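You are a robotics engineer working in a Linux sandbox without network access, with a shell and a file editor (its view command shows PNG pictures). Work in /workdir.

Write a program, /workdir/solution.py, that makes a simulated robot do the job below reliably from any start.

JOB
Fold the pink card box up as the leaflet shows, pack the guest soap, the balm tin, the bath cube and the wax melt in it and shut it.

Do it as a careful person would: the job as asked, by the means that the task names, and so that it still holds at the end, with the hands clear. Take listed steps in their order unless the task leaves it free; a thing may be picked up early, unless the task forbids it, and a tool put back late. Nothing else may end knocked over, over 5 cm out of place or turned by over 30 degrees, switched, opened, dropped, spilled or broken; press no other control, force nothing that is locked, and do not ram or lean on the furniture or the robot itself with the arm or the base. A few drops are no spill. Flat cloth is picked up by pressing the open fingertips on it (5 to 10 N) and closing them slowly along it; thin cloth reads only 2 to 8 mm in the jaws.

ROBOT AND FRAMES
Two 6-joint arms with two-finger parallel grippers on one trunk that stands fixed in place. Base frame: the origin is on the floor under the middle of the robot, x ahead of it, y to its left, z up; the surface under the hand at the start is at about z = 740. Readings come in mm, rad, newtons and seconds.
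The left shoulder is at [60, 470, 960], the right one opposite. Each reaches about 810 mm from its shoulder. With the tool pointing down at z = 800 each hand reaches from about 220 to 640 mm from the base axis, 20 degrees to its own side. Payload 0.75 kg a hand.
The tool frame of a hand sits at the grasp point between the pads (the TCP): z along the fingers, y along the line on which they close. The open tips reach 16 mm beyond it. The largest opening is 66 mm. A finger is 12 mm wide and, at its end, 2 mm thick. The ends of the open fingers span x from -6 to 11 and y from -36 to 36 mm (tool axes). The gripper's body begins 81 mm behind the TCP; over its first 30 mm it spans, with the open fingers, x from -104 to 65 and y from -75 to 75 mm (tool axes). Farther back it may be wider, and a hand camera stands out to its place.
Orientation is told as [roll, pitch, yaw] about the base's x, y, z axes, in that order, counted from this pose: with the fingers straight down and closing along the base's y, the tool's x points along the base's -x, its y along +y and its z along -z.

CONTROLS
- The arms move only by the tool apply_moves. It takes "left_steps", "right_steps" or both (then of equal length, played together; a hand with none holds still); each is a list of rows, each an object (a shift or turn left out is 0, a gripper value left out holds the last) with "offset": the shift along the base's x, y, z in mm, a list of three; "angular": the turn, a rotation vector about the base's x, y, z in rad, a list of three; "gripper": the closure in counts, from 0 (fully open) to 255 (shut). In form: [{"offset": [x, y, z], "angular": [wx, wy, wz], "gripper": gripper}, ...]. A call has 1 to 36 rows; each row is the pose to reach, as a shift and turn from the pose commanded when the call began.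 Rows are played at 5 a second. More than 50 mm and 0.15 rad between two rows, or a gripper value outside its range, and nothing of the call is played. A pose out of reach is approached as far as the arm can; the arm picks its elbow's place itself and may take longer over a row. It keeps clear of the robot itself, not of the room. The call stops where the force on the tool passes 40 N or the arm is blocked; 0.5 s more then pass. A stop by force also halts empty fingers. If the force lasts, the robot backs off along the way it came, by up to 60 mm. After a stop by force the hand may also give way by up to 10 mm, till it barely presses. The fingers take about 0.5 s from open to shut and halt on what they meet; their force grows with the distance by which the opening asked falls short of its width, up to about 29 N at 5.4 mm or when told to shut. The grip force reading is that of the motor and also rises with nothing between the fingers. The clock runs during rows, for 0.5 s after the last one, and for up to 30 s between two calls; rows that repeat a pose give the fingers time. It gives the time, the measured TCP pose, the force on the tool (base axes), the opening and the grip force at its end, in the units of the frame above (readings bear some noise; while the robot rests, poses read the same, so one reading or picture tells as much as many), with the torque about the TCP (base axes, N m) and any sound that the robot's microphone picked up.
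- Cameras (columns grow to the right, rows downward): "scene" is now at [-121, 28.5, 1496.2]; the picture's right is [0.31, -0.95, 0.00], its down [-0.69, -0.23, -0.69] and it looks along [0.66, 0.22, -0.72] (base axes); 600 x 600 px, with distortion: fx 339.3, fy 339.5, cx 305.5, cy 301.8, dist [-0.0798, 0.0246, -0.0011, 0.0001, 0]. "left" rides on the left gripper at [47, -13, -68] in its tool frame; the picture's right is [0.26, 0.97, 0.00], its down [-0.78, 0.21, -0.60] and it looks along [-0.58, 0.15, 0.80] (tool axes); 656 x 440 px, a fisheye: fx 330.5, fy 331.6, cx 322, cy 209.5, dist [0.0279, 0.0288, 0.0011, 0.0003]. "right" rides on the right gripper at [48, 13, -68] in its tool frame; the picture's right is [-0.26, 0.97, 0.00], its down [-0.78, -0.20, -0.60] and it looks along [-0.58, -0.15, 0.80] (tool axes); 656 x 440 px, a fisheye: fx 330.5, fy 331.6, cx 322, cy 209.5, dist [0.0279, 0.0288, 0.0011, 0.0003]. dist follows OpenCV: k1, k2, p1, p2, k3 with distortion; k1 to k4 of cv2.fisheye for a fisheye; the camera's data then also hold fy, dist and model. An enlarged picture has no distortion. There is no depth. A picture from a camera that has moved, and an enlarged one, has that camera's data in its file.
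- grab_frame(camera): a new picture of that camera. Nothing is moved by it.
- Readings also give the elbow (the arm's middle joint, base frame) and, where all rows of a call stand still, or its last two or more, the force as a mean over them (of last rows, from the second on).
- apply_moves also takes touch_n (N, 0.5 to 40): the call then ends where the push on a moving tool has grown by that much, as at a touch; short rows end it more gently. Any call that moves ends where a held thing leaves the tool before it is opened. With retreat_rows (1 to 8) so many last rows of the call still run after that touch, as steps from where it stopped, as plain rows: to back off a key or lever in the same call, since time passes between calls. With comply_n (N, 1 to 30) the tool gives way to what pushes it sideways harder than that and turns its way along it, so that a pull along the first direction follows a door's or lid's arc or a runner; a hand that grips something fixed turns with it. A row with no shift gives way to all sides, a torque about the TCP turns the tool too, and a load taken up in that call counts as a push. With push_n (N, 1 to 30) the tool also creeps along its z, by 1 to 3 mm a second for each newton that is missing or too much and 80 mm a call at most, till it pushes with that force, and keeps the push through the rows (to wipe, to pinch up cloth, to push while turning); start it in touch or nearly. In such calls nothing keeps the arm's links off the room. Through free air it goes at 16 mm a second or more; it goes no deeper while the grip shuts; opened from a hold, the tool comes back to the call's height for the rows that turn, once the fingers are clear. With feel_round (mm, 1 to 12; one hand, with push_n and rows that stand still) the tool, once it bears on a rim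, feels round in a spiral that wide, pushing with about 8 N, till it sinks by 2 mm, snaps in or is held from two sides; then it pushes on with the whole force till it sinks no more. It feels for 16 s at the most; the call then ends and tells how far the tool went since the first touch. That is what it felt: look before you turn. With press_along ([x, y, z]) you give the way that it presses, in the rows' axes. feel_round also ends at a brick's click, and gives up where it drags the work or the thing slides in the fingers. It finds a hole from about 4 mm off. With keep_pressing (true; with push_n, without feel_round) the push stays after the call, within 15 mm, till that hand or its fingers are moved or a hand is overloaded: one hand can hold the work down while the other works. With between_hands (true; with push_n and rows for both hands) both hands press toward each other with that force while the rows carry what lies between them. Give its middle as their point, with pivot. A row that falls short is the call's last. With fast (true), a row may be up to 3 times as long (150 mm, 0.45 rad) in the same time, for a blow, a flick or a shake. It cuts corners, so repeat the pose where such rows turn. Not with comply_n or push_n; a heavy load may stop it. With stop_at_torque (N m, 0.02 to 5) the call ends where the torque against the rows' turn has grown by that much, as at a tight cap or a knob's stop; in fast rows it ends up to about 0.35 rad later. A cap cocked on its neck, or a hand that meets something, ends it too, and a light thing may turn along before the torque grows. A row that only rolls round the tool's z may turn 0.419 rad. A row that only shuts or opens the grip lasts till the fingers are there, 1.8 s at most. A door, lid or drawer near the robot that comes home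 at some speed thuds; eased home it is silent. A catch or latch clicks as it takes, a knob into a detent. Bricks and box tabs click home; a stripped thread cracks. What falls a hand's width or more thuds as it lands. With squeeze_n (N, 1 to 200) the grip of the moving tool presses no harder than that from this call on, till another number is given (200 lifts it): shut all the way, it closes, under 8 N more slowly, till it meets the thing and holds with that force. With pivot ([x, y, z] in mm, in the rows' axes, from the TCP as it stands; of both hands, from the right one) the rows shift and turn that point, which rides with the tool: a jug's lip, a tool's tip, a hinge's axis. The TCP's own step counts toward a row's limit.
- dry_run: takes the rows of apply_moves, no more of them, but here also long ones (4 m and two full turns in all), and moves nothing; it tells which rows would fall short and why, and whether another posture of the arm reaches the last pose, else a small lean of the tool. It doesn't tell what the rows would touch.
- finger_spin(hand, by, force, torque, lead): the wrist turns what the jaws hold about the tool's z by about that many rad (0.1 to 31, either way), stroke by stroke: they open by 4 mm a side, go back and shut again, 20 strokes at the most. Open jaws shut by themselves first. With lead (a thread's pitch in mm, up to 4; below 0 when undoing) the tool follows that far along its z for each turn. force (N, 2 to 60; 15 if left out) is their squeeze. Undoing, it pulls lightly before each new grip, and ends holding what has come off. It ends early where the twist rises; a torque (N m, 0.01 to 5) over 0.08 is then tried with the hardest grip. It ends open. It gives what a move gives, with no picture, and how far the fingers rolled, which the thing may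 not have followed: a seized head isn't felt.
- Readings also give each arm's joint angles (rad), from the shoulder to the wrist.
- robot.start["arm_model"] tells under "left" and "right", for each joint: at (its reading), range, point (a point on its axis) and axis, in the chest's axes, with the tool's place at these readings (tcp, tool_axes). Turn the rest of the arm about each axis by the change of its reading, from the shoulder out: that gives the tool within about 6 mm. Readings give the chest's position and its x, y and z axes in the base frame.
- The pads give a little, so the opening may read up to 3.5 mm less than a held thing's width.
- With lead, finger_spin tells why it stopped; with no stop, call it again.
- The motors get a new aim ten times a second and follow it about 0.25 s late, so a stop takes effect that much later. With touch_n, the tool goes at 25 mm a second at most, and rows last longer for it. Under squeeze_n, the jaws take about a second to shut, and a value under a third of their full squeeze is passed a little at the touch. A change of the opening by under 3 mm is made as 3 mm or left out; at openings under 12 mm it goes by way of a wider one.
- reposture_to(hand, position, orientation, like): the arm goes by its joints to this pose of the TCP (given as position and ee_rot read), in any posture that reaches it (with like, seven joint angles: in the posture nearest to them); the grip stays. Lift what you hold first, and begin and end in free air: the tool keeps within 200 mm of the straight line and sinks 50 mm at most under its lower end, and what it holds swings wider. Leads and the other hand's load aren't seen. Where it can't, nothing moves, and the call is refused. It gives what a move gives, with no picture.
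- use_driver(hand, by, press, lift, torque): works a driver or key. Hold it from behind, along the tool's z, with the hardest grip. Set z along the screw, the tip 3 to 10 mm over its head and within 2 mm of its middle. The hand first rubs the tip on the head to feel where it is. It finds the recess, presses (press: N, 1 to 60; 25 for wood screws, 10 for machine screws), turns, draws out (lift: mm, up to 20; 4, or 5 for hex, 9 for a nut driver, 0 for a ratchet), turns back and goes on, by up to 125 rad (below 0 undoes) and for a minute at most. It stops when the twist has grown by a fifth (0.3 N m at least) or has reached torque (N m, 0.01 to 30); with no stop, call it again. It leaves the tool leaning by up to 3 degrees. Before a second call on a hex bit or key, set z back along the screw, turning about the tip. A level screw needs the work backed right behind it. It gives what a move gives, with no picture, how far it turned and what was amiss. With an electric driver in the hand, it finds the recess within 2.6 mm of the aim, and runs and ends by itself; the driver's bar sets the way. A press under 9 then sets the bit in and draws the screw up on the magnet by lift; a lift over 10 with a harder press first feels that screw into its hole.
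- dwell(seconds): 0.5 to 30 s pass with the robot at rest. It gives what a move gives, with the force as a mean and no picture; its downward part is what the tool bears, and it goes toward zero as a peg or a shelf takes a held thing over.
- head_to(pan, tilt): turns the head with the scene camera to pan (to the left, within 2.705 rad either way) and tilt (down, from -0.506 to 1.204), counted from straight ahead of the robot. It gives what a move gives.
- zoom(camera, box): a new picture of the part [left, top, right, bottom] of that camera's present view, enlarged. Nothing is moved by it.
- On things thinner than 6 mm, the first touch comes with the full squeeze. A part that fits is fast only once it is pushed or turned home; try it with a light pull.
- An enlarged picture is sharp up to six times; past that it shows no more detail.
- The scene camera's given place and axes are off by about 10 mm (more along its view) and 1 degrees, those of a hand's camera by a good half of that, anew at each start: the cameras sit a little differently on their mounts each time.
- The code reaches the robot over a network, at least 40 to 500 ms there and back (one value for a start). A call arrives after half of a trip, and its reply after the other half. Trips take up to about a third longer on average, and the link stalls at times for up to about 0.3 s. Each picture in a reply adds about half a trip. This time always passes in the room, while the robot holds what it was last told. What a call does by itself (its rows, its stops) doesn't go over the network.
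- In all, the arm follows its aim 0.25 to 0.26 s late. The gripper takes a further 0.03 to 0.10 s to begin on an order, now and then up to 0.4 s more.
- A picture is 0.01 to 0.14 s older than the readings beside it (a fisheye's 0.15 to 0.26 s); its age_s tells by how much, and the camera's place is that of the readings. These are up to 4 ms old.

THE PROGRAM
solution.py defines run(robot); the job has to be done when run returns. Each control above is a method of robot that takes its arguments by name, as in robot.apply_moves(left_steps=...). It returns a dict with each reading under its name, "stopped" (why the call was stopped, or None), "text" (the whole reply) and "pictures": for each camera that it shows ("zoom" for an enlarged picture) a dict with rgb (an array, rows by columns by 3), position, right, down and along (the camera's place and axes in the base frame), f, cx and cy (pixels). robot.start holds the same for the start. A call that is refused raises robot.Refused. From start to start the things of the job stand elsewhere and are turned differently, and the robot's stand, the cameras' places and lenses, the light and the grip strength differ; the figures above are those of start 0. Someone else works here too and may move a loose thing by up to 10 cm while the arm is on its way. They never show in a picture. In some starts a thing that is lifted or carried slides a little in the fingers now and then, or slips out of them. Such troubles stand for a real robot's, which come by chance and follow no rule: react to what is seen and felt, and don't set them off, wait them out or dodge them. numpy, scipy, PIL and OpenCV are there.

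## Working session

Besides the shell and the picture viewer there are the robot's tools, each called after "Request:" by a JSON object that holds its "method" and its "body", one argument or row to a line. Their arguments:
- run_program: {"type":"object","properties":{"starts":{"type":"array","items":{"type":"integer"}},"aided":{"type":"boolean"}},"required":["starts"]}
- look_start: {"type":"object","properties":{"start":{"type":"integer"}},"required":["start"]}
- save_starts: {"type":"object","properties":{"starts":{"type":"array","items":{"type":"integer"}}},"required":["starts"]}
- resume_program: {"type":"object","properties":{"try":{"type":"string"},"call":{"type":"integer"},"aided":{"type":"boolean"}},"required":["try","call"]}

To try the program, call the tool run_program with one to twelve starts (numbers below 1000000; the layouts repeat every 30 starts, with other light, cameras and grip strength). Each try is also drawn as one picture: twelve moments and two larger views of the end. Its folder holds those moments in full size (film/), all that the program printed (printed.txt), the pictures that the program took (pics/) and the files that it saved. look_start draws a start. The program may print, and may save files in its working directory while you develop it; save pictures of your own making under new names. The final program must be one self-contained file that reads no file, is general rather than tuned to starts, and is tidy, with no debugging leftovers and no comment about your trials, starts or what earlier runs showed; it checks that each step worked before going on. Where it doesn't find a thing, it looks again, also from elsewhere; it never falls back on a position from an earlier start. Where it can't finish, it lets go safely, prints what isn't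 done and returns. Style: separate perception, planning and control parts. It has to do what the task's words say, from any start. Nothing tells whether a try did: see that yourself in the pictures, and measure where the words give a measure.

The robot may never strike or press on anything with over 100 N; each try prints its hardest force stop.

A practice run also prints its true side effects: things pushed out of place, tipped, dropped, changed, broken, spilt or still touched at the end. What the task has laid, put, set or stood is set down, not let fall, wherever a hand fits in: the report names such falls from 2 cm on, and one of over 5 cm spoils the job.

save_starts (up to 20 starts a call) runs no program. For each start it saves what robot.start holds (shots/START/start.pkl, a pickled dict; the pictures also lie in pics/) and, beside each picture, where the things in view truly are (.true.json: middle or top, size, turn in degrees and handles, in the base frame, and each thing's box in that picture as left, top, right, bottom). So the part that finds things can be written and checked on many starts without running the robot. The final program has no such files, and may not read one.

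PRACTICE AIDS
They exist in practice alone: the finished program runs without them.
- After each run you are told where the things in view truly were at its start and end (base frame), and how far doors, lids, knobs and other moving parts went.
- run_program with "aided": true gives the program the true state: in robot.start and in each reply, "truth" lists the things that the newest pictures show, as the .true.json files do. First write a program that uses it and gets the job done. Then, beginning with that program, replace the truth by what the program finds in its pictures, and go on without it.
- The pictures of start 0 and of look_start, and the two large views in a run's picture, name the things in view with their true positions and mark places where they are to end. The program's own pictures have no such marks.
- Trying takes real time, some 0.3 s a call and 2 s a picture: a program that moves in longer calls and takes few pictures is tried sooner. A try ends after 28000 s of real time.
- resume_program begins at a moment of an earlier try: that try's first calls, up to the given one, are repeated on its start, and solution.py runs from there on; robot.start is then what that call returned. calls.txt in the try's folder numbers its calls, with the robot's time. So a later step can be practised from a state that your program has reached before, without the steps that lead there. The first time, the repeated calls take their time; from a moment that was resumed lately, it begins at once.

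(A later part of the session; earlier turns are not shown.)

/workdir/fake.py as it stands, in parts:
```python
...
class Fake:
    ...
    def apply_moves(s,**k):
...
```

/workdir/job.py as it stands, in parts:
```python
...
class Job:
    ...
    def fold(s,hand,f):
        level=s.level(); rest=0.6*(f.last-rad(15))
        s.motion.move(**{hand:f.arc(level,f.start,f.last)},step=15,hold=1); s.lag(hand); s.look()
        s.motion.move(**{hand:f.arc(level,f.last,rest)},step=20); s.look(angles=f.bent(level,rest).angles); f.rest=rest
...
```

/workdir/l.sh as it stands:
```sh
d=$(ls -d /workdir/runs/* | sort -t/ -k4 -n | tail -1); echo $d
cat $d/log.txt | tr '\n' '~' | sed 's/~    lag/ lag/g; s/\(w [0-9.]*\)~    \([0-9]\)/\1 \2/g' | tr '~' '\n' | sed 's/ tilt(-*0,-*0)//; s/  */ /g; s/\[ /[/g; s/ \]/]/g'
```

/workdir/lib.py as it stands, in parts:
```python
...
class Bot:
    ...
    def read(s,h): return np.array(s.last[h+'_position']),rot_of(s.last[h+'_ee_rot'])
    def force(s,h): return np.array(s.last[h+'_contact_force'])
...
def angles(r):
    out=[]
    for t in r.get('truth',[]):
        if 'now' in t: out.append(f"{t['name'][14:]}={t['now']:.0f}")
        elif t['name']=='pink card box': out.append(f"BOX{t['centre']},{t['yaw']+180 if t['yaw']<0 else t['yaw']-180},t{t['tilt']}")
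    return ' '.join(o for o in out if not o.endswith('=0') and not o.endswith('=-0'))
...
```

```bash
cd /workdir; f(){ cat runs/$1_start0/log.txt | grep -v plan | tr '\n' '~' | sed 's/~    lag/ lag/g; s/\(w [0-9.]*\)~    \([0-9]\)/\1 \2/g' | tr '~' '\n' | sed 's/ tilt(-*0,-*0)//; s/  */ /g; s/\[ /[/g; s/ \]/]/g' | cut -c1-190; }; f 043 | head -75; echo ------; f 053 | head -24
```

```text
== far at call 55 lag r [0.6 1.4 1.5] w 0.0 59 (394,-25,22) th29.1 tilt(0,9) bw=-2 lid=12 flap=1 lag l [-0.8 -0.6 -4.5] w 65.6 lag l [-1.2 -1.2 2.9] w 8.8 64 (394,-26,7) th28.5 tilt(4,-1) bw
 71 (397,-24,2) th28.8 fs=55
== near at call 71
 73 (405,-33,53) th29.0 tilt(1,22) lag r [-2.2 -0.6 -1.5] w 66.0 lag r [-0.4 1.6 0.6] w 3.6 78 (403,-27,3) th32.0 tilt(-0,1) bw=-1 fs=56 ns=44 nbe=1 lag r [0.6 1.5 1.] w 3.6 84 (406,-25,0) t
 86 (398,-24,1) th33.2 ns=55
== ears at call 86
 89 (399,-24,0) th33.2 ns=52
 95 (399,-24,0) th33.1 bw=0
 F [7.4 0. -17.5] lag l [-15.2 3.1 -0.3] w 0.0 100 (398,-25,0) th33.1 ns=148 nfe=-31 nbe=-31
 F [13.1 -2.5 -18.5] lag l [-12.8 2.9 -4.6] w 0.0 102 (398,-25,0) th33.1 ns=159 nfe=-70 nbe=-70
 F [18. -1.7 -15.8] lag l [-12. 3.2 -6.7] w 0.0 104 (399,-25,0) th33.0 ns=160 nfe=-75 nbe=-75
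 F [22.8 0.4 -11.5] lag l [-10.6 3.7 -6.7] w 0.0 106 (400,-24,0) th32.5 
 108 (400,-24,0) th32.5 ns=91 nfe=-39 nbe=-39
 F [-7.4 0. -17.5] lag l [14. 3.5 0.2] w 0.0 115 (400,-24,0) th32.5 fs=149 ffe=-34 fbe=-34
 F [-12.4 -3. -18.9] lag l [10.6 3.7 -5.6] w 0.0 117 (400,-24,0) th32.5 fs=160 ffe=-73 fbe=-73
 F [-16.6 -2.2 -15.8] lag l [10.4 3.4 -6.3] w 0.0 119 (400,-24,0) th32.5 ffe=-76 fbe=-76
 F [-20.8 -0.5 -11.9] lag l [9.8 3.9 -6.2] w 0.0 121 (399,-25,0) th32.8 
 123 (399,-25,0) th32.7 fs=91 ffe=-40 fbe=-40
== ears2 at call 123 lag l [-1.4 3.1 -0.5] w 2.0 128 (399,-25,0) th32.9 ns=89 nfe=-40 lag l [1. 3.3 -2.3] w 2.0 130 (399,-25,0) th32.9 tilt(0,0) ns=87 nfe=19 lag l [4.1 1.6 -3.6] w 2.0 132 (
 138 (399,-25,0) th32.9 nfe=77 lag l [1.1 1.8 -0.6] w 2.0 143 (399,-25,0) th32.9 tilt(0,0) fs=89 lag l [-0.6 1.8 -2.2] w 2.0 145 (399,-25,0) th32.8 tilt(0,0) fs=87 ffe=19 lag l [-2.6 0.8 -2.
 153 (399,-25,0) th33.0 ffe=78
== bend at call 155 lag r [1.1 0.8 1.2] w 0.0 160 (398,-29,21) th33.0 tilt(-0,8) bw=-2 lid=11 lag l [-0.4 0.4 0.5] w 66.0 lag l [-1.1 -0.8 1.5] w 7.6 165 (400,-31,7) th33.0 tilt(-0,3) fw=10 
 181 (399,-28,0) th33.4 fw=26 wt=26
== roll at call 181
------
== roll at call 181 lag l [0.6 3.2 -2.1] w 9.6 lag l [0.8 3.8 -0.1] w 9.6 188 (399,-27,1) th33.5 tilt(-0,1) fw=90 wt=68 iw=112 fs=90 ffe=90 ns=90 nfe=90
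 fine [90.5 68.3 111.7] w 9.6 grip 29.4
== lock at call 188
 text: heard: click, click lag l [1.1 3. -5.1] w 10.4 191 (399,-27,0) th33.5 wt=80 iw=101
 fine [90.5 79.5 100.9] w 10.4 grip 8.0
 193 (399,-27,0) th33.5 fw=90 iw=100
 fine [89.5 79.1 99.9] w 39.6 grip 0.0
== station at call 193 lag l [-1. 0.9 1.7] w 8.4 200 (401,-2,1) th-21.1 iw=101 bw=-1
== backears at call 200 lag r [0.2 0.2 -0.6] w 2.0 206 (401,-5,1) th-21.3 tilt(0,-1) ns=89 nbe=74 lag r [-2.6 -1.7 -1.5] w 2.4 213 (403,-4,2) th-21.5 tilt(-0,-1) bw=-2 fs=92 fbe=72
== pull at call 215
 224 (403,-4,0) th-21.6 iw=100 bw=0 lid=20 lag r [-0.2 1.2 -1.] w 2.0 226 (403,-4,0) th-21.6 tilt(0,0) bw=9 lid=35 fs=89 lag r [-1.1 0.9 -4.4] w 2.0 228 (402,-5,0) th-21.9 tilt(0,0) bw=15 li
 238 (403,-6,0) th-22.4 bw=3 fbe=72 nbe=74
== wing1 at call 238
 text: right hand out of reach, approached as far as the arm can: row 1 (row 1: the arm would meet the robot's body; short by 11.0 mm and 0.017 rad)
 !! STOPPED None
 text: right hand out of reach, approached as far as the arm can: row 1 (row 1: the arm would meet the robot's body; short by 21.0 mm and 0.017 rad)
 !! STOPPED None lag r [-0.2 0.4 0.4] w 0.0 lag r [-0.2 0.4 0.4] w 0.0 245 (403,-6,0) th-22.4 lag r [-1.2 -1.9 -0.9] w 0.0 247 (403,-6,0) th-22.4 tilt(0,0) lid=29
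 250 (403,-6,0) th-22.4 
 text: right hand out of reach, approached as far as the arm can: row 3 (row 3: the arm would meet the robot's body; short by 23.0 mm and 0.0 rad)
 !! STOPPED None
 text: right hand out of reach, approached as far as the arm can: row 1 (row 1: the arm would meet the robot's body; short by 15.0 mm and 0.0 rad)
 !! STOPPED None
 text: right hand out of reach, approached as far as the arm can: row 1 (row 1: the arm would meet the robot's body; short by 9.0 mm and 0.0 rad)
 !! STOPPED None lag r [0. 0. 0.] w 4.0 256 (403,-6,0) th-22.4 
```

```bash
cd /workdir; f(){ cat runs/$1_start0/log.txt | grep -vE 'plan|lag|text|F \[' | sed 's/ tilt(-*0,-*0)//; s/  */ /g; s/([0-9]*,-*[0-9]*,-*0) th[-0-9.]* //' | cut -c1-100 | tr '\n' ';'; echo; }; f 036 | cut -c1-1300;echo; f 043 | cut -c1-420;echo; f 043 | grep -o '== bend.*';echo; f 054; echo; f 056; echo; f 060
```

```text
== lid at call 30; 40 lid=14; 43 lid=14 flap=1; 49 bw=12 lid=65 flap=1; 52 lid=25 flap=1; 55 lid=24 flap=1;== far at call 55; 60 (394,-25,22) th29.1 tilt(0,9) bw=-2 lid=12 flap=1; 64 (394,-25,23) th29.1 tilt(0,9) bw=-3 lid=12 flap=1; 66 (391,-29,7) th29.3 tilt(4,-2) bw=-4 lid=17 flap=1 fs=28; 68 (393,-28,4) th29.1 tilt(2,-1) bw=-3 lid=18 flap=1 fs=35; 73 (391,-26,1) th29.2 lid=12 flap=1 fs=131 ns=1; 75 (394,-22,1) th29.2 lid=12 flap=1 fs=70 ns=1;== near at call 75; 77 (398,-31,52) th30.1 tilt(1,21) lid=12 flap=1 fs=69 ns=1; 81 (399,-31,51) th29.9 tilt(1,21) lid=12 flap=1 fs=69 ns=1 nbe=1; 83 (397,-27,2) th33.3 tilt(-1,0) lid=12 flap=1 fs=69 ns=50 nbe=1; !! room right 0.06 [ 57.9 26. 124.6 -90.1 12.3 23.3]; !! room right 0.07 [ 56.5 26. 120.6 -48.9 12.8 -19. ]; 89 (374,-60,1) th20.6 lid=22 flap=1 fs=68 ns=130; 91 lid=22 flap=1 fs=68 ns=71;== end at call 91;

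== far at call 55; 59 (394,-25,22) th29.1 tilt(0,9) bw=-2 lid=12 flap=1; 64 (394,-26,7) th28.5 tilt(4,-1) bw=-4 lid=17 fs=27; 69 (395,-29,3) th30.1 tilt(1,-0) bw=-0 fs=105 ns=1; 71 (397,-24,2) th28.8 fs=55;== near at call 71; 73 (405,-33,53) th29.0 tilt(1,22) ; 78 (403,-27,3) th32.0 tilt(-0,1) bw=-1 fs=56 ns=44 nbe=1; 84 bw=-0 lid=22 fs=54 ns=100; 86 (398,-24,1) th33.2 ns=55;== ears at call 86; 89 ns=52; 95 bw=0; 100

== bend at call 155; 160 (398,-29,21) th33.0 tilt(-0,8) bw=-2 lid=11; 165 (400,-31,7) th33.0 tilt(-0,3) fw=10 wt=12 iw=13 bw=1 lid=18; 172 (400,-28,2) th33.3 tilt(0,2) fw=14 wt=14 iw=15; 174 fw=13 wt=55 iw=31 bw=0; 176 fw=56 wt=29 iw=14 fs=83 ffe=83 ns=83 nfe=83; 178 fw=31 wt=28 ffe=78 nfe=77; 181 fw=26 wt=26;== roll at call 181;

== roll at call 181; 188 (400,-28,1) th33.4 tilt(0,1) fw=90 wt=76 iw=104 bw=1 fs=90 ffe=90 ns=90 nfe=90; fine [ 90.5 76.5 103.8] w 9.6 grip 29.4;== lock at call 188; 192 fw=90 wt=80 iw=100 bw=0; fine [89.5 79.6 99.5] w 40.8 grip 0.2;== station at call 192; 200 iw=100 bw=-1;== backears at call 200; 206 (410,-4,1) th-20.6 tilt(0,-1) bw=-2 ns=92 nbe=83; 212 (411,-4,1) th-20.7 fs=92 fbe=82;== pull at call 214; 223 iw=98 bw=0 lid=20; 225 bw=9 lid=35; 227 bw=30 lid=40 flap=0 fs=89 fbe=84 ns=90 nbe=84; 229 bw=58 lid=24 flap=2 fbe=87 nbe=87; 231 bw=77 lid=17 fbe=89 nbe=89; 233 bw=35 lid=60 flap=2 fbe=85 nbe=85; 235 bw=40 lid=25; 237 bw=29 fbe=84 nbe=84;== wing1 at call 237; 242 bw=27; 244 bw=26 lid=29 nw=123; 247 nw=64; 253 bw=21 lid=38; 255 nw=70; !! STOPPED stopped in row 3 (right hand): the held thing left the tool; the commanded pose is now t; 257 bw=14 nw=62; 259 bw=23 nw=44; 261 nw=51;== wing2 at call 261;

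== wing1 at call 237; 242 lid=62 flap=10 fbe=83 nbe=83; 244 bw=21 lid=17 flap=102; !! room right 0.08 [ 51.5 42.7 47.9 -10. 120.9 69.6]; 247 bw=30 lid=27 flap=52; 253 bw=28 lid=29 fw=94; 256 bw=30 fw=54;== wing2 at call 256; 264 bw=0 lid=-0 flap=46 nw=163; 267 bw=3 lid=6 nw=86;== wing3 at call 267; !! room right 0.1 [ 22.4 59.6 39.1 12.6 119.7 -45.3]; 273 bw=0 lid=-0 fw=172; 276 bw=3 lid=6 fw=91;== pull2 at call 276; 282 bw=39 lid=51 flap=14 fbe=85 nbe=85; 284 bw=20 lid=23 flap=100 fbe=82 nbe=83; !! room right 0.08 [ 51.4 42.8 47.6 -10.6 120.8 68.5]; 287 bw=25 lid=27 flap=50;== pack at call 287; 290 lid=14; !! room left 0.1 [45.1 64.4 43.7 29.9 62.8 99.6]; !! room left 0.09 [45.1 64.8 43.6 30. 62.4 99.4]; !! room left 0.09 [45.1 64.7 43.7 30. 62.5 99.4]; !! room left 0.09 [45.1 64.7 43.7 30. 62.5 99.4]; !! room left 0.09 [45.1 64.7 43.7 30. 62.5 99.4]; 323 ;== shut at call 323;

== pack at call 287; 289 lid=15; 292 lid=14;== shut at call 292; 297 fw=90 wt=83 iw=96 bw=90 lid=62 ffe=91 fbe=90; 300 fw=90 lid=64 nw=87; 302 ffe=90 nbe=90; 304 lid=68 flap=63; 306 flap=94; 308 flap=120; 310 lid=69 flap=129; 312 lid=75; 314 bw=87 lid=83 flap=101; 316 bw=88 lid=94 flap=86 nw=88; 318 ; 320 ; 323 ns=90;== end at call 323;
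```

```bash
cd /workdir; mkdir -p old/v1; cp core.py carton.py plan.py vision.py job.py dev.py fake.py old/v1/
cat > geo.py <<'P'
from functools import partial
from itertools import product
import cv2
import numpy as np
from scipy.ndimage import gaussian_filter1d,map_coordinates
from scipy.optimize import least_squares
from scipy.spatial import cKDTree
'## Geometry: mm, N and, except for joints and rotation vectors, degrees'
'# A pose of a hand is (position, axes, opening).'
UP=np.array([0.,0.,1.])
DOWNWARD=np.diag([-1.,1.,-1.])
HANDS=('left','right')
OTHER={'left':'right','right':'left'}
OPEN=66.
TABLE=740.
class Setback(Exception):
    """A step did not go as planned."""
def sin(degrees): return np.sin(np.radians(degrees))
def cos(degrees): return np.cos(np.radians(degrees))
def tan(degrees): return np.tan(np.radians(degrees))
def wrap(degrees): return (degrees+180)%360-180
def unit(vector): return np.asarray(vector,float)/np.linalg.norm(vector)
def cross(a,b): return np.array([a[1]*b[2]-a[2]*b[1],a[2]*b[0]-a[0]*b[2],a[0]*b[1]-a[1]*b[0]])
def turn(vector): return cv2.Rodrigues(np.asarray(vector,float))[0]
def spin(degrees,axis=UP): return turn(np.radians(degrees)*np.asarray(axis))
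def turn_vector(R):
    vector=0.5*np.array([R[2,1]-R[1,2],R[0,2]-R[2,0],R[1,0]-R[0,1]]); sine=np.linalg.norm(vector)
    angle=np.arctan2(sine,0.5*(np.trace(R)-1))
    if angle>3: return cv2.Rodrigues(R)[0].ravel()
    return vector*(angle/sine) if sine>1e-12 else vector
def tool(pointing,closing):
    """Tool axes from the way the fingers point and, roughly, the line on which they close."""
    z=unit(pointing); y=unit(closing-z*np.dot(closing,z))
    return np.array([cross(y,z),y,z]).T
def shifted(pose,by,opening=None): return pose[0]+by,pose[1],pose[2] if opening is None else opening
def opened(pose,opening): return pose[0],pose[1],opening
def backed(pose,distance,opening=None): return shifted(pose,-distance*pose[1][:,2],opening)
def between(first,last,share):
    return first[0]+(last[0]-first[0])*share,turn(turn_vector(last[1]@first[1].T)*share)@first[1],first[2]+(last[2]-first[2])*share
def shares(count): return np.arange(1,count+1)/count
def through(keys,step):
    """States on the way from the first key through the others, at most a step apart."""
    keys=np.array(keys,float)
    return [a+(b-a)*t for a,b in zip(keys,keys[1:]) for t in shares(int(np.abs(b-a).max()/step)+1)]
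def sweep(first,last,step=12): return np.linspace(first,last,int(abs(last-first)/step)+2)
def rectangle(length,width): return np.array([(1,1),(-1,1),(-1,-1),(1,-1)])*(length/2,width/2)
def box_points(x,y,z,gap=14):
    grid=np.stack(np.meshgrid(*[sweep(*span,gap) for span in (x,y,z)],indexing='ij'),-1)
    shell=np.ones(grid.shape[:3],bool); shell[1:-1,1:-1,1:-1]=False
    return grid[shell]
def log(*a): pass
P
cat > carton.py <<'P'
from geo import *
'## The things of the job'
"# The carton's frame lies in the middle of its base: x toward the far side, y toward the front wall."
HALF_CARD=1.4
def mirrored(points): return [(-x,y) for x,y in points[::-1]]
def symmetric(points): return points+mirrored(points)
def panels():
    """Each panel's parent, a point of its crease, the way out from the crease and its outline, all in the flat blank."""
    table={'base':(None,(0,-132.6),(0,1),symmetric([(96.5,-81.5),(96.5,81.5)])),
     'front wall':('base',(0,81.5),(0,1),symmetric([(97.5,81.5),(97.5,132.5)])),
     'wall top':('front wall',(0,132.5),(0,1),symmetric([(94,132.5),(93.7,139.5)])),
     'inner wall':('wall top',(0,139.5),(0,1),symmetric([(93.7,139.5),(92,188.3),(71,188.3),(69,191.2),(37,191.2),(35,188.3)])),
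     'back wall':('base',(0,-81.5),(0,-1),symmetric([(96.5,-132.6),(96.5,-81.5)])),
     'lid':('back wall',(0,-132.6),(0,-1),symmetric([(92,-285.7),(92,-132.6)])),
     'flap':('lid',(0,-285.7),(0,-1),symmetric([(76.5,-327.6),(87,-285.7)]))}
    for end,sign,flip in (('far',1,list),('near',-1,mirrored)):
        side=end+' side'
        table[side]=('base',(96.5*sign,0),(sign,0),flip([(96.5,-78.2),(147.7,-78.2),(147.7,78.2),(96.5,78.2)]))
        table[end+' front ear']=(side,(123*sign,78.2),(0,1),flip([(99.5,78.2),(146,78.2),(146,118.5),(136.5,138),(99.5,138)]))
        table[end+' back ear']=(side,(123*sign,-78.2),(0,-1),flip([(99.5,-136),(136,-136),(146,-116),(146,-78.2),(99.5,-78.2)]))
        table[end+' wing']=('lid',(92*sign,-224),(sign,0),flip([(92,-278),(135.5,-262),(135.5,-186),(123,-163),(112,-149),(102,-141.5),(92,-139)]))
    return table
PANELS=panels()
FRONT=('front wall','wall top','inner wall')
BACK=('back wall','lid','flap')
TRAY=(300,130)
TRAY_FLOOR=746.
TREATS={'guest soap':(60,40,22),'balm tin':(42,42,19),'bath cube':(38,38,24),'wax melt':(50,36,18)}
def on_panel(name,out,along=0):
    """A place on a panel, measured from its crease."""
    _,point,way,_=PANELS[name]
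    return [point[0]+out*way[0]-along*way[1],point[1]+out*way[1]+along*way[0],0]
def top_of(name):
    length,width,_=TREATS[name]
    if name=='balm tin': return np.array([(cos(a),sin(a)) for a in range(0,360,20)])*width/2
    return rectangle(length,width)
class Carton:
    """Where the carton lies and how far each crease is bent.

    The base's own angle lifts the front about the lid's crease."""
    def __init__(s,place,yaw,angles=None):
        s.place=np.array(place[:2],float); s.yaw=yaw; s.angles=angles or dict.fromkeys(PANELS,0.)
        s.frames={None:(spin(yaw),np.array([*s.place,TABLE+HALF_CARD]))}
        s.axes,s.centre=s.frame('base')
    def moved(s,place,yaw): return Carton(place,yaw,s.angles)
    def bent(s,angles): return Carton(s.place,s.yaw,{**s.angles,**angles})
    def bent_to(s,names,angles): return s.bent(dict(zip(names,angles)))
    def tilted(s,angle): return s.bent({'base':angle})
    def angles_of(s,names): return tuple(s.angles[name] for name in names)
    def toward(s,other,share): return s.moved(s.place+share*(other.place-s.place),s.yaw+share*wrap(other.yaw-s.yaw))
    def is_near(s,other,distance,angle): return np.linalg.norm(s.place-other.place)<distance and abs(wrap(s.yaw-other.yaw))<angle
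    def frame(s,name):
        """The turn and shift that take a panel from the flat blank to where it is."""
        if name not in s.frames:
            parent,point,out,_=PANELS[name]; R,shift=s.frame(parent)
            point=np.array([*point,0.]); fold=spin(s.angles[name],(out[1],-out[0],0))
            s.frames[name]=R@fold,shift+R@(point-fold@point)
        return s.frames[name]
    def at(s,name,points):
        R,shift=s.frame(name)
        return np.asarray(points,float)@R.T+shift
    def local(s,name,points):
        R,shift=s.frame(name)
        return (points-shift)@R
    def normal(s,name):
        """Out of the panel's inner face."""
        return s.frame(name)[0][:,2]
    def distance(s,points):
        """From each point to the nearest panel, taken as a rectangle."""
        nearest=np.inf
        for name,(*_,outline) in PANELS.items():
            local=s.local(name,points); local[...,:2]-=np.clip(local[...,:2],np.min(outline,0),np.max(outline,0))
            nearest=np.minimum(nearest,(local*local).sum(-1))
        return np.sqrt(nearest)-HALF_CARD
    def surface(s,names=tuple(PANELS)[1:]):
        """Points all over these panels."""
        points=[]
        for name in names:
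            outline=np.float32(PANELS[name][3]); grid=product(*[sweep(a,b,10) for a,b in zip(outline.min(0),outline.max(0))])
            points.append(s.at(name,[(x,y,0) for x,y in grid if cv2.pointPolygonTest(outline,(float(x),float(y)),True)>-0.1]))
        return np.vstack(points)
P
cat > core.py <<'P'
from geo import *
import geo
'## Control: the arms, their errors and their softness'
JOINTS=[0,1,3,4,5,6]
CHEST=np.array([0,0,960.])
WORK_MIDDLE=np.array([400.,0,800])
'# For each joint: how far friction makes it trail (rad), its sag under load (rad per N m) and its stiffness (N m per rad).'
TRAIL=np.array([4,10.6,7.6,1.2,1.4,4.8])*1e-3
SAG=np.array([0,2.6,2.7,15,11,0])*1e-3
STIFFNESS=np.array([250,265,227,60,120,20.])
TIP=16.
class Chain:
    """The kinematics of an arm as its joints read."""
    def __init__(s,model):
        s.at=np.array(model['at'])[JOINTS]; s.limits=np.array(model['range'])[JOINTS]
        s.points=np.array(model['point'])[JOINTS]+CHEST; s.axes=np.array([unit(axis) for axis in np.array(model['axis'])[JOINTS]])
        s.tcp=np.array(model['tcp'])+CHEST; U,_,V=np.linalg.svd(np.array(model['tool_axes']).T); s.tool_axes=U@V
        tcp,_,points,axes=s.forward(np.zeros(6)); s.sign=np.sign(axes.sum(1)); s.shoulder=points[1]
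        upper=points[2]-points[1]; s.upper=np.linalg.norm(upper); s.crook=np.arctan2(upper[0],upper[2])
        s.fore=np.linalg.norm(points[4]-points[2]); s.hand=np.linalg.norm(tcp-points[4])
    def forward(s,q):
        """The tool's position and axes, and each joint's point and axis."""
        R=np.eye(3); shift=np.zeros(3); points=np.empty((6,3)); axes=np.empty((6,3))
        for i in range(6):
            points[i]=R@s.points[i]+shift; axes[i]=R@s.axes[i]
            R=R@turn(s.axes[i]*(q[i]-s.at[i])); shift=points[i]-R@s.points[i]
        return R@s.tcp+shift,R@s.tool_axes,points,axes
    def inverse(s,position,R):
        """Joint angles with the elbow up and the wrist bent down."""
        wrist=position-s.hand*R[:,2]-s.shoulder
        bend=np.arccos(np.clip((wrist@wrist-s.upper**2-s.fore**2)/(2*s.upper*s.fore),-1,1))
        rise=np.arctan2(np.hypot(*wrist[:2]),wrist[2])-np.arctan2(s.fore*np.sin(bend),s.upper+s.fore*np.cos(bend))
        waist=np.arctan2(wrist[1],wrist[0]); M=turn([0,-rise-bend,0])@turn([0,0,-waist])@R
        return s.sign*[waist,rise-s.crook,bend+s.crook,np.arctan2(M[1,2],M[0,2]),np.arccos(np.clip(M[2,2],-1,1)),np.arctan2(M[2,1],-M[2,0])]
    def room(s,q):
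        """How far the joints are from a limit, a straight wrist or a stretched elbow."""
        return min(q[4]-0.15,q[2]-s.crook-0.15,*(s.limits[:,1]-q),*(q-s.limits[:,0]))
    def levers(s,q):
        """Each joint's torque for each newton at the fingertips."""
        position,R,points,axes=s.forward(q)
        return np.cross(axes,position+TIP*R[:,2]-points)*1e-3
    def weight(s,q):
        """Each joint's torque from the weight of the links."""
        _,R,points,axes=s.forward(q); upper,fore=points[2]-points[1],points[4]-points[2]
        links=[(1,0.8,points[1]+0.69*upper),(2,0.32,points[2]+0.35*fore),(3,0.41,points[2]+0.84*fore),(5,0.715,points[4]+R@[-10,0,96])]
        return np.array([-9.81e-3*sum(mass*cross(axes[i],middle-points[i])[2] for last,mass,middle in links if last>=i) for i in range(6)])
class Arm:
    """One arm, aimed at true poses.

    Its errors are those of the six joints, of the camera's mount and of its base, with turns in hundredths of a rad."""
    def __init__(s,name,start):
        s.name=name; s.chain=Chain(start['arm_model'][name]); s.errors=np.zeros(18); s.update(start)
        s.aim=s.q; s.heading=np.zeros(6); s.lessons=0; s.opening=OPEN; s.sent=(s.read[0]+8*UP,DOWNWARD)
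    def update(s,reply):
        roll,pitch,yaw=reply[s.name+'_ee_rot']
        s.read=np.array(reply[s.name+'_position']),turn([0,0,yaw])@turn([0,pitch,0])@turn([roll,0,0])@DOWNWARD
        s.width=reply[s.name+'_width']; rounded=np.array(reply[s.name+'_joint angles'])[JOINTS]; q=s.chain.inverse(*s.read)
        s.q=q if np.abs(q-rounded).max()<0.01 else rounded
    def true_pose(s,q,errors=None):
        errors=s.errors if errors is None else errors
        position,R=s.chain.forward(q+errors[:6]/100)[:2]; base=turn(errors[12:15]/100)
        return base@(position-WORK_MIDDLE)+WORK_MIDDLE+errors[15:],base@R
    def goal(s): return (*s.true_pose(s.aim),s.opening)
    def lag(s): return np.linalg.norm(s.true_pose(s.q)[0]-s.goal()[0])
    def joints_for(s,pose):
        base=turn(s.errors[12:15]/100).T
        return s.chain.inverse(base@(pose[0]-s.errors[15:]-WORK_MIDDLE)+WORK_MIDDLE,base@pose[1])-s.errors[:6]/100
    def room_at(s,pose): return s.chain.room(s.joints_for(pose))
    def camera(s,picture,q,errors=None):
        """The true axes and position of the camera that took this picture."""
        errors=s.errors if errors is None else errors
        read_position,read_R=s.chain.forward(q)[:2]; position,R=s.true_pose(q,errors)
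        axes=read_R.T@np.array([picture[key] for key in ('right','down','along')]).T
        return R@turn(errors[6:9]/100)@axes,position+R@(read_R.T@(picture['position']-read_position)+errors[9:12])
    def command_for(s,q,force):
        """The pose to command so that the joints come to q and the fingertips push with this force."""
        s.heading=np.clip(s.heading+(q-s.aim)/0.002,-1,1); s.aim=q
        return s.chain.forward(q+TRAIL*s.heading-SAG*s.chain.weight(q)+s.chain.levers(q)@force/STIFFNESS)[:2]
    def force_to_close_in(s):
        """The added force at the fingertips that would take up the present lag."""
        levers=s.chain.levers(s.aim)
        return np.linalg.solve(levers.T@(levers/STIFFNESS[:,None]),levers.T@(s.aim-s.q))*1e-0
    def learn(s):
        """In free air, what is left of the lag is a bias of the commands."""
        wanted,reached=s.chain.forward(s.aim),s.chain.forward(s.q); s.lessons+=1; gain=max(1/s.lessons,0.15)
        s.sent=s.sent[0]+gain*(reached[0]-wanted[0]),turn(gain*turn_vector(reached[1]@wanted[1].T))@s.sent[1]
    def start_over(s,where_read):
        s.aim=s.q; s.lessons=0; s.sent=s.read if where_read else s.command_for(s.q,np.zeros(3))
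def rows_between(first,last,shift,angle):
    turned=np.linalg.norm(turn_vector(last[1]@first[1].T))
    return max(1,int(np.ceil(max(np.linalg.norm(last[0]-first[0])/shift,turned/angle))))
class Motion:
    """Moves both arms; a move that is stopped or out of reach raises a Setback."""
    def __init__(s,robot):
        s.robot=robot; s.arms={hand:Arm(hand,robot.start) for hand in HANDS}; s.heard=''
    def joints(s,hand,pose):
        q=s.arms[hand].joints_for(pose)
        if s.arms[hand].chain.room(q)<0: raise Setback(f'the {hand} hand cannot reach')
        return q
    def go(s,**goals):
        """Through free air, straight in the joints."""
        ways={hand:s.joints(hand,goal)-s.arms[hand].aim for hand,goal in goals.items()}
        rows=int(max(np.abs(way/[.08,.08,.1,.14,.14,.14]).max() for way in ways.values()))+2
        s.play({hand:[(s.arms[hand].aim+way*t,goals[hand][2],np.zeros(3)) for t in [*shares(rows),1]] for hand,way in ways.items()})
        for hand in goals: s.arms[hand].learn()
    def move(s,step=30,wait=0,force=None,squeeze=None,**paths):
        """Along straight lines through each hand's poses, with one force for a hand or one for each pose."""
        tracks={hand:[] for hand in paths}; last={hand:s.arms[hand].goal() for hand in paths}
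        for i in range(max(map(len,paths.values()))):
            poses={hand:path[min(i,len(path)-1)] for hand,path in paths.items()}
            rows=max(rows_between(last[hand],poses[hand],step,0.12) for hand in paths)
            for hand in paths:
                loads=np.reshape((force or {}).get(hand,np.zeros(3)),(-1,3)); before,load=loads[np.clip([i-1,i],0,len(loads)-1)]
                for t in shares(rows):
                    pose=between(last[hand],poses[hand],t); tracks[hand].append((s.joints(hand,pose),pose[2],before+(load-before)*t))
            last=poses
        s.play({hand:track+track[-1:]*wait for hand,track in tracks.items()},**({'squeeze_n':squeeze} if squeeze else {}))
    def insist(s,hand,pose,load,most):
        """Pushes toward the pose, as much harder as the arm lags."""
        for _ in range(2):
            load=load+0.7*s.arms[hand].force_to_close_in(); load=load*min(1,most/np.linalg.norm(load))
            s.move(**{hand:[pose]},force={hand:load})
    def play(s,tracks,**options):
        """Sends tracks of joint angles, opening and force as rows."""
        rows={hand:[] for hand in tracks}; last={hand:(*s.arms[hand].sent,s.arms[hand].opening) for hand in tracks}
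        for states in zip(*tracks.values()):
            poses={hand:(*s.arms[hand].command_for(q,force),opening) for hand,(q,opening,force) in zip(tracks,states)}
            count=max(rows_between(last[hand],poses[hand],49,0.148) for hand in tracks)
            for hand in tracks: rows[hand]+=[between(last[hand],poses[hand],t) for t in shares(count)]
            last=poses
        while any(rows.values()):
            steps={}
            for hand in tracks:
                arm=s.arms[hand]; batch,rows[hand]=rows[hand][:36],rows[hand][36:]
                steps[hand+'_steps']=[{'offset':(position-arm.sent[0]).tolist(),'angular':turn_vector(R@arm.sent[1].T).tolist(),'gripper':int(round(255*(1-min(opening,OPEN)/OPEN)))} for position,R,opening in batch]
                arm.sent,arm.opening=batch[-1][:2],batch[-1][2]
            reply=s.robot.apply_moves(**steps,**options); s.heard+=''.join(line for line in reply['text'].split('\n') if line.startswith('heard'))
            for arm in s.arms.values(): arm.update(reply)
            short='out of reach' in reply['text']
            if short or reply['stopped']:
                for hand in tracks: s.arms[hand].start_over(where_read=not short)
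                raise Setback(reply['stopped'] or 'a pose was out of reach')
P
sed -i 's/\*1e-0$//; /^import geo$/d' core.py; grep -n "force_to_close_in" -A4 core.py | head; grep -n "force_to_close_in" -A4 old/v1/core.py | head -6
```

```text
78:    def force_to_close_in(s):
79-        """The added force at the fingertips that would take up the present lag."""
80-        levers=s.chain.levers(s.aim)
81-        return np.linalg.solve(levers.T@(levers/STIFFNESS[:,None]),levers.T@(s.aim-s.q))
82-    def learn(s):
--
120:            load=load+0.7*s.arms[hand].force_to_close_in(); load=load*min(1,most/np.linalg.norm(load))
121-            s.move(**{hand:[pose]},force={hand:load})
122-    def play(s,tracks,**options):
123-        """Sends tracks of joint angles, opening and force as rows."""
83:    def force_to_close_in(s):
84-        """The added force at the fingertips that would take up the present lag."""
85-        p,R,P,A=s.chain.forward(s.aim); levers=np.cross(A,p+16*R[:,2]-P)
86-        return np.linalg.solve(levers.T@(levers*1e-3/STIFFNESS[:,None]),levers.T@(s.aim-s.q))
87-    def learn(s):
--
```

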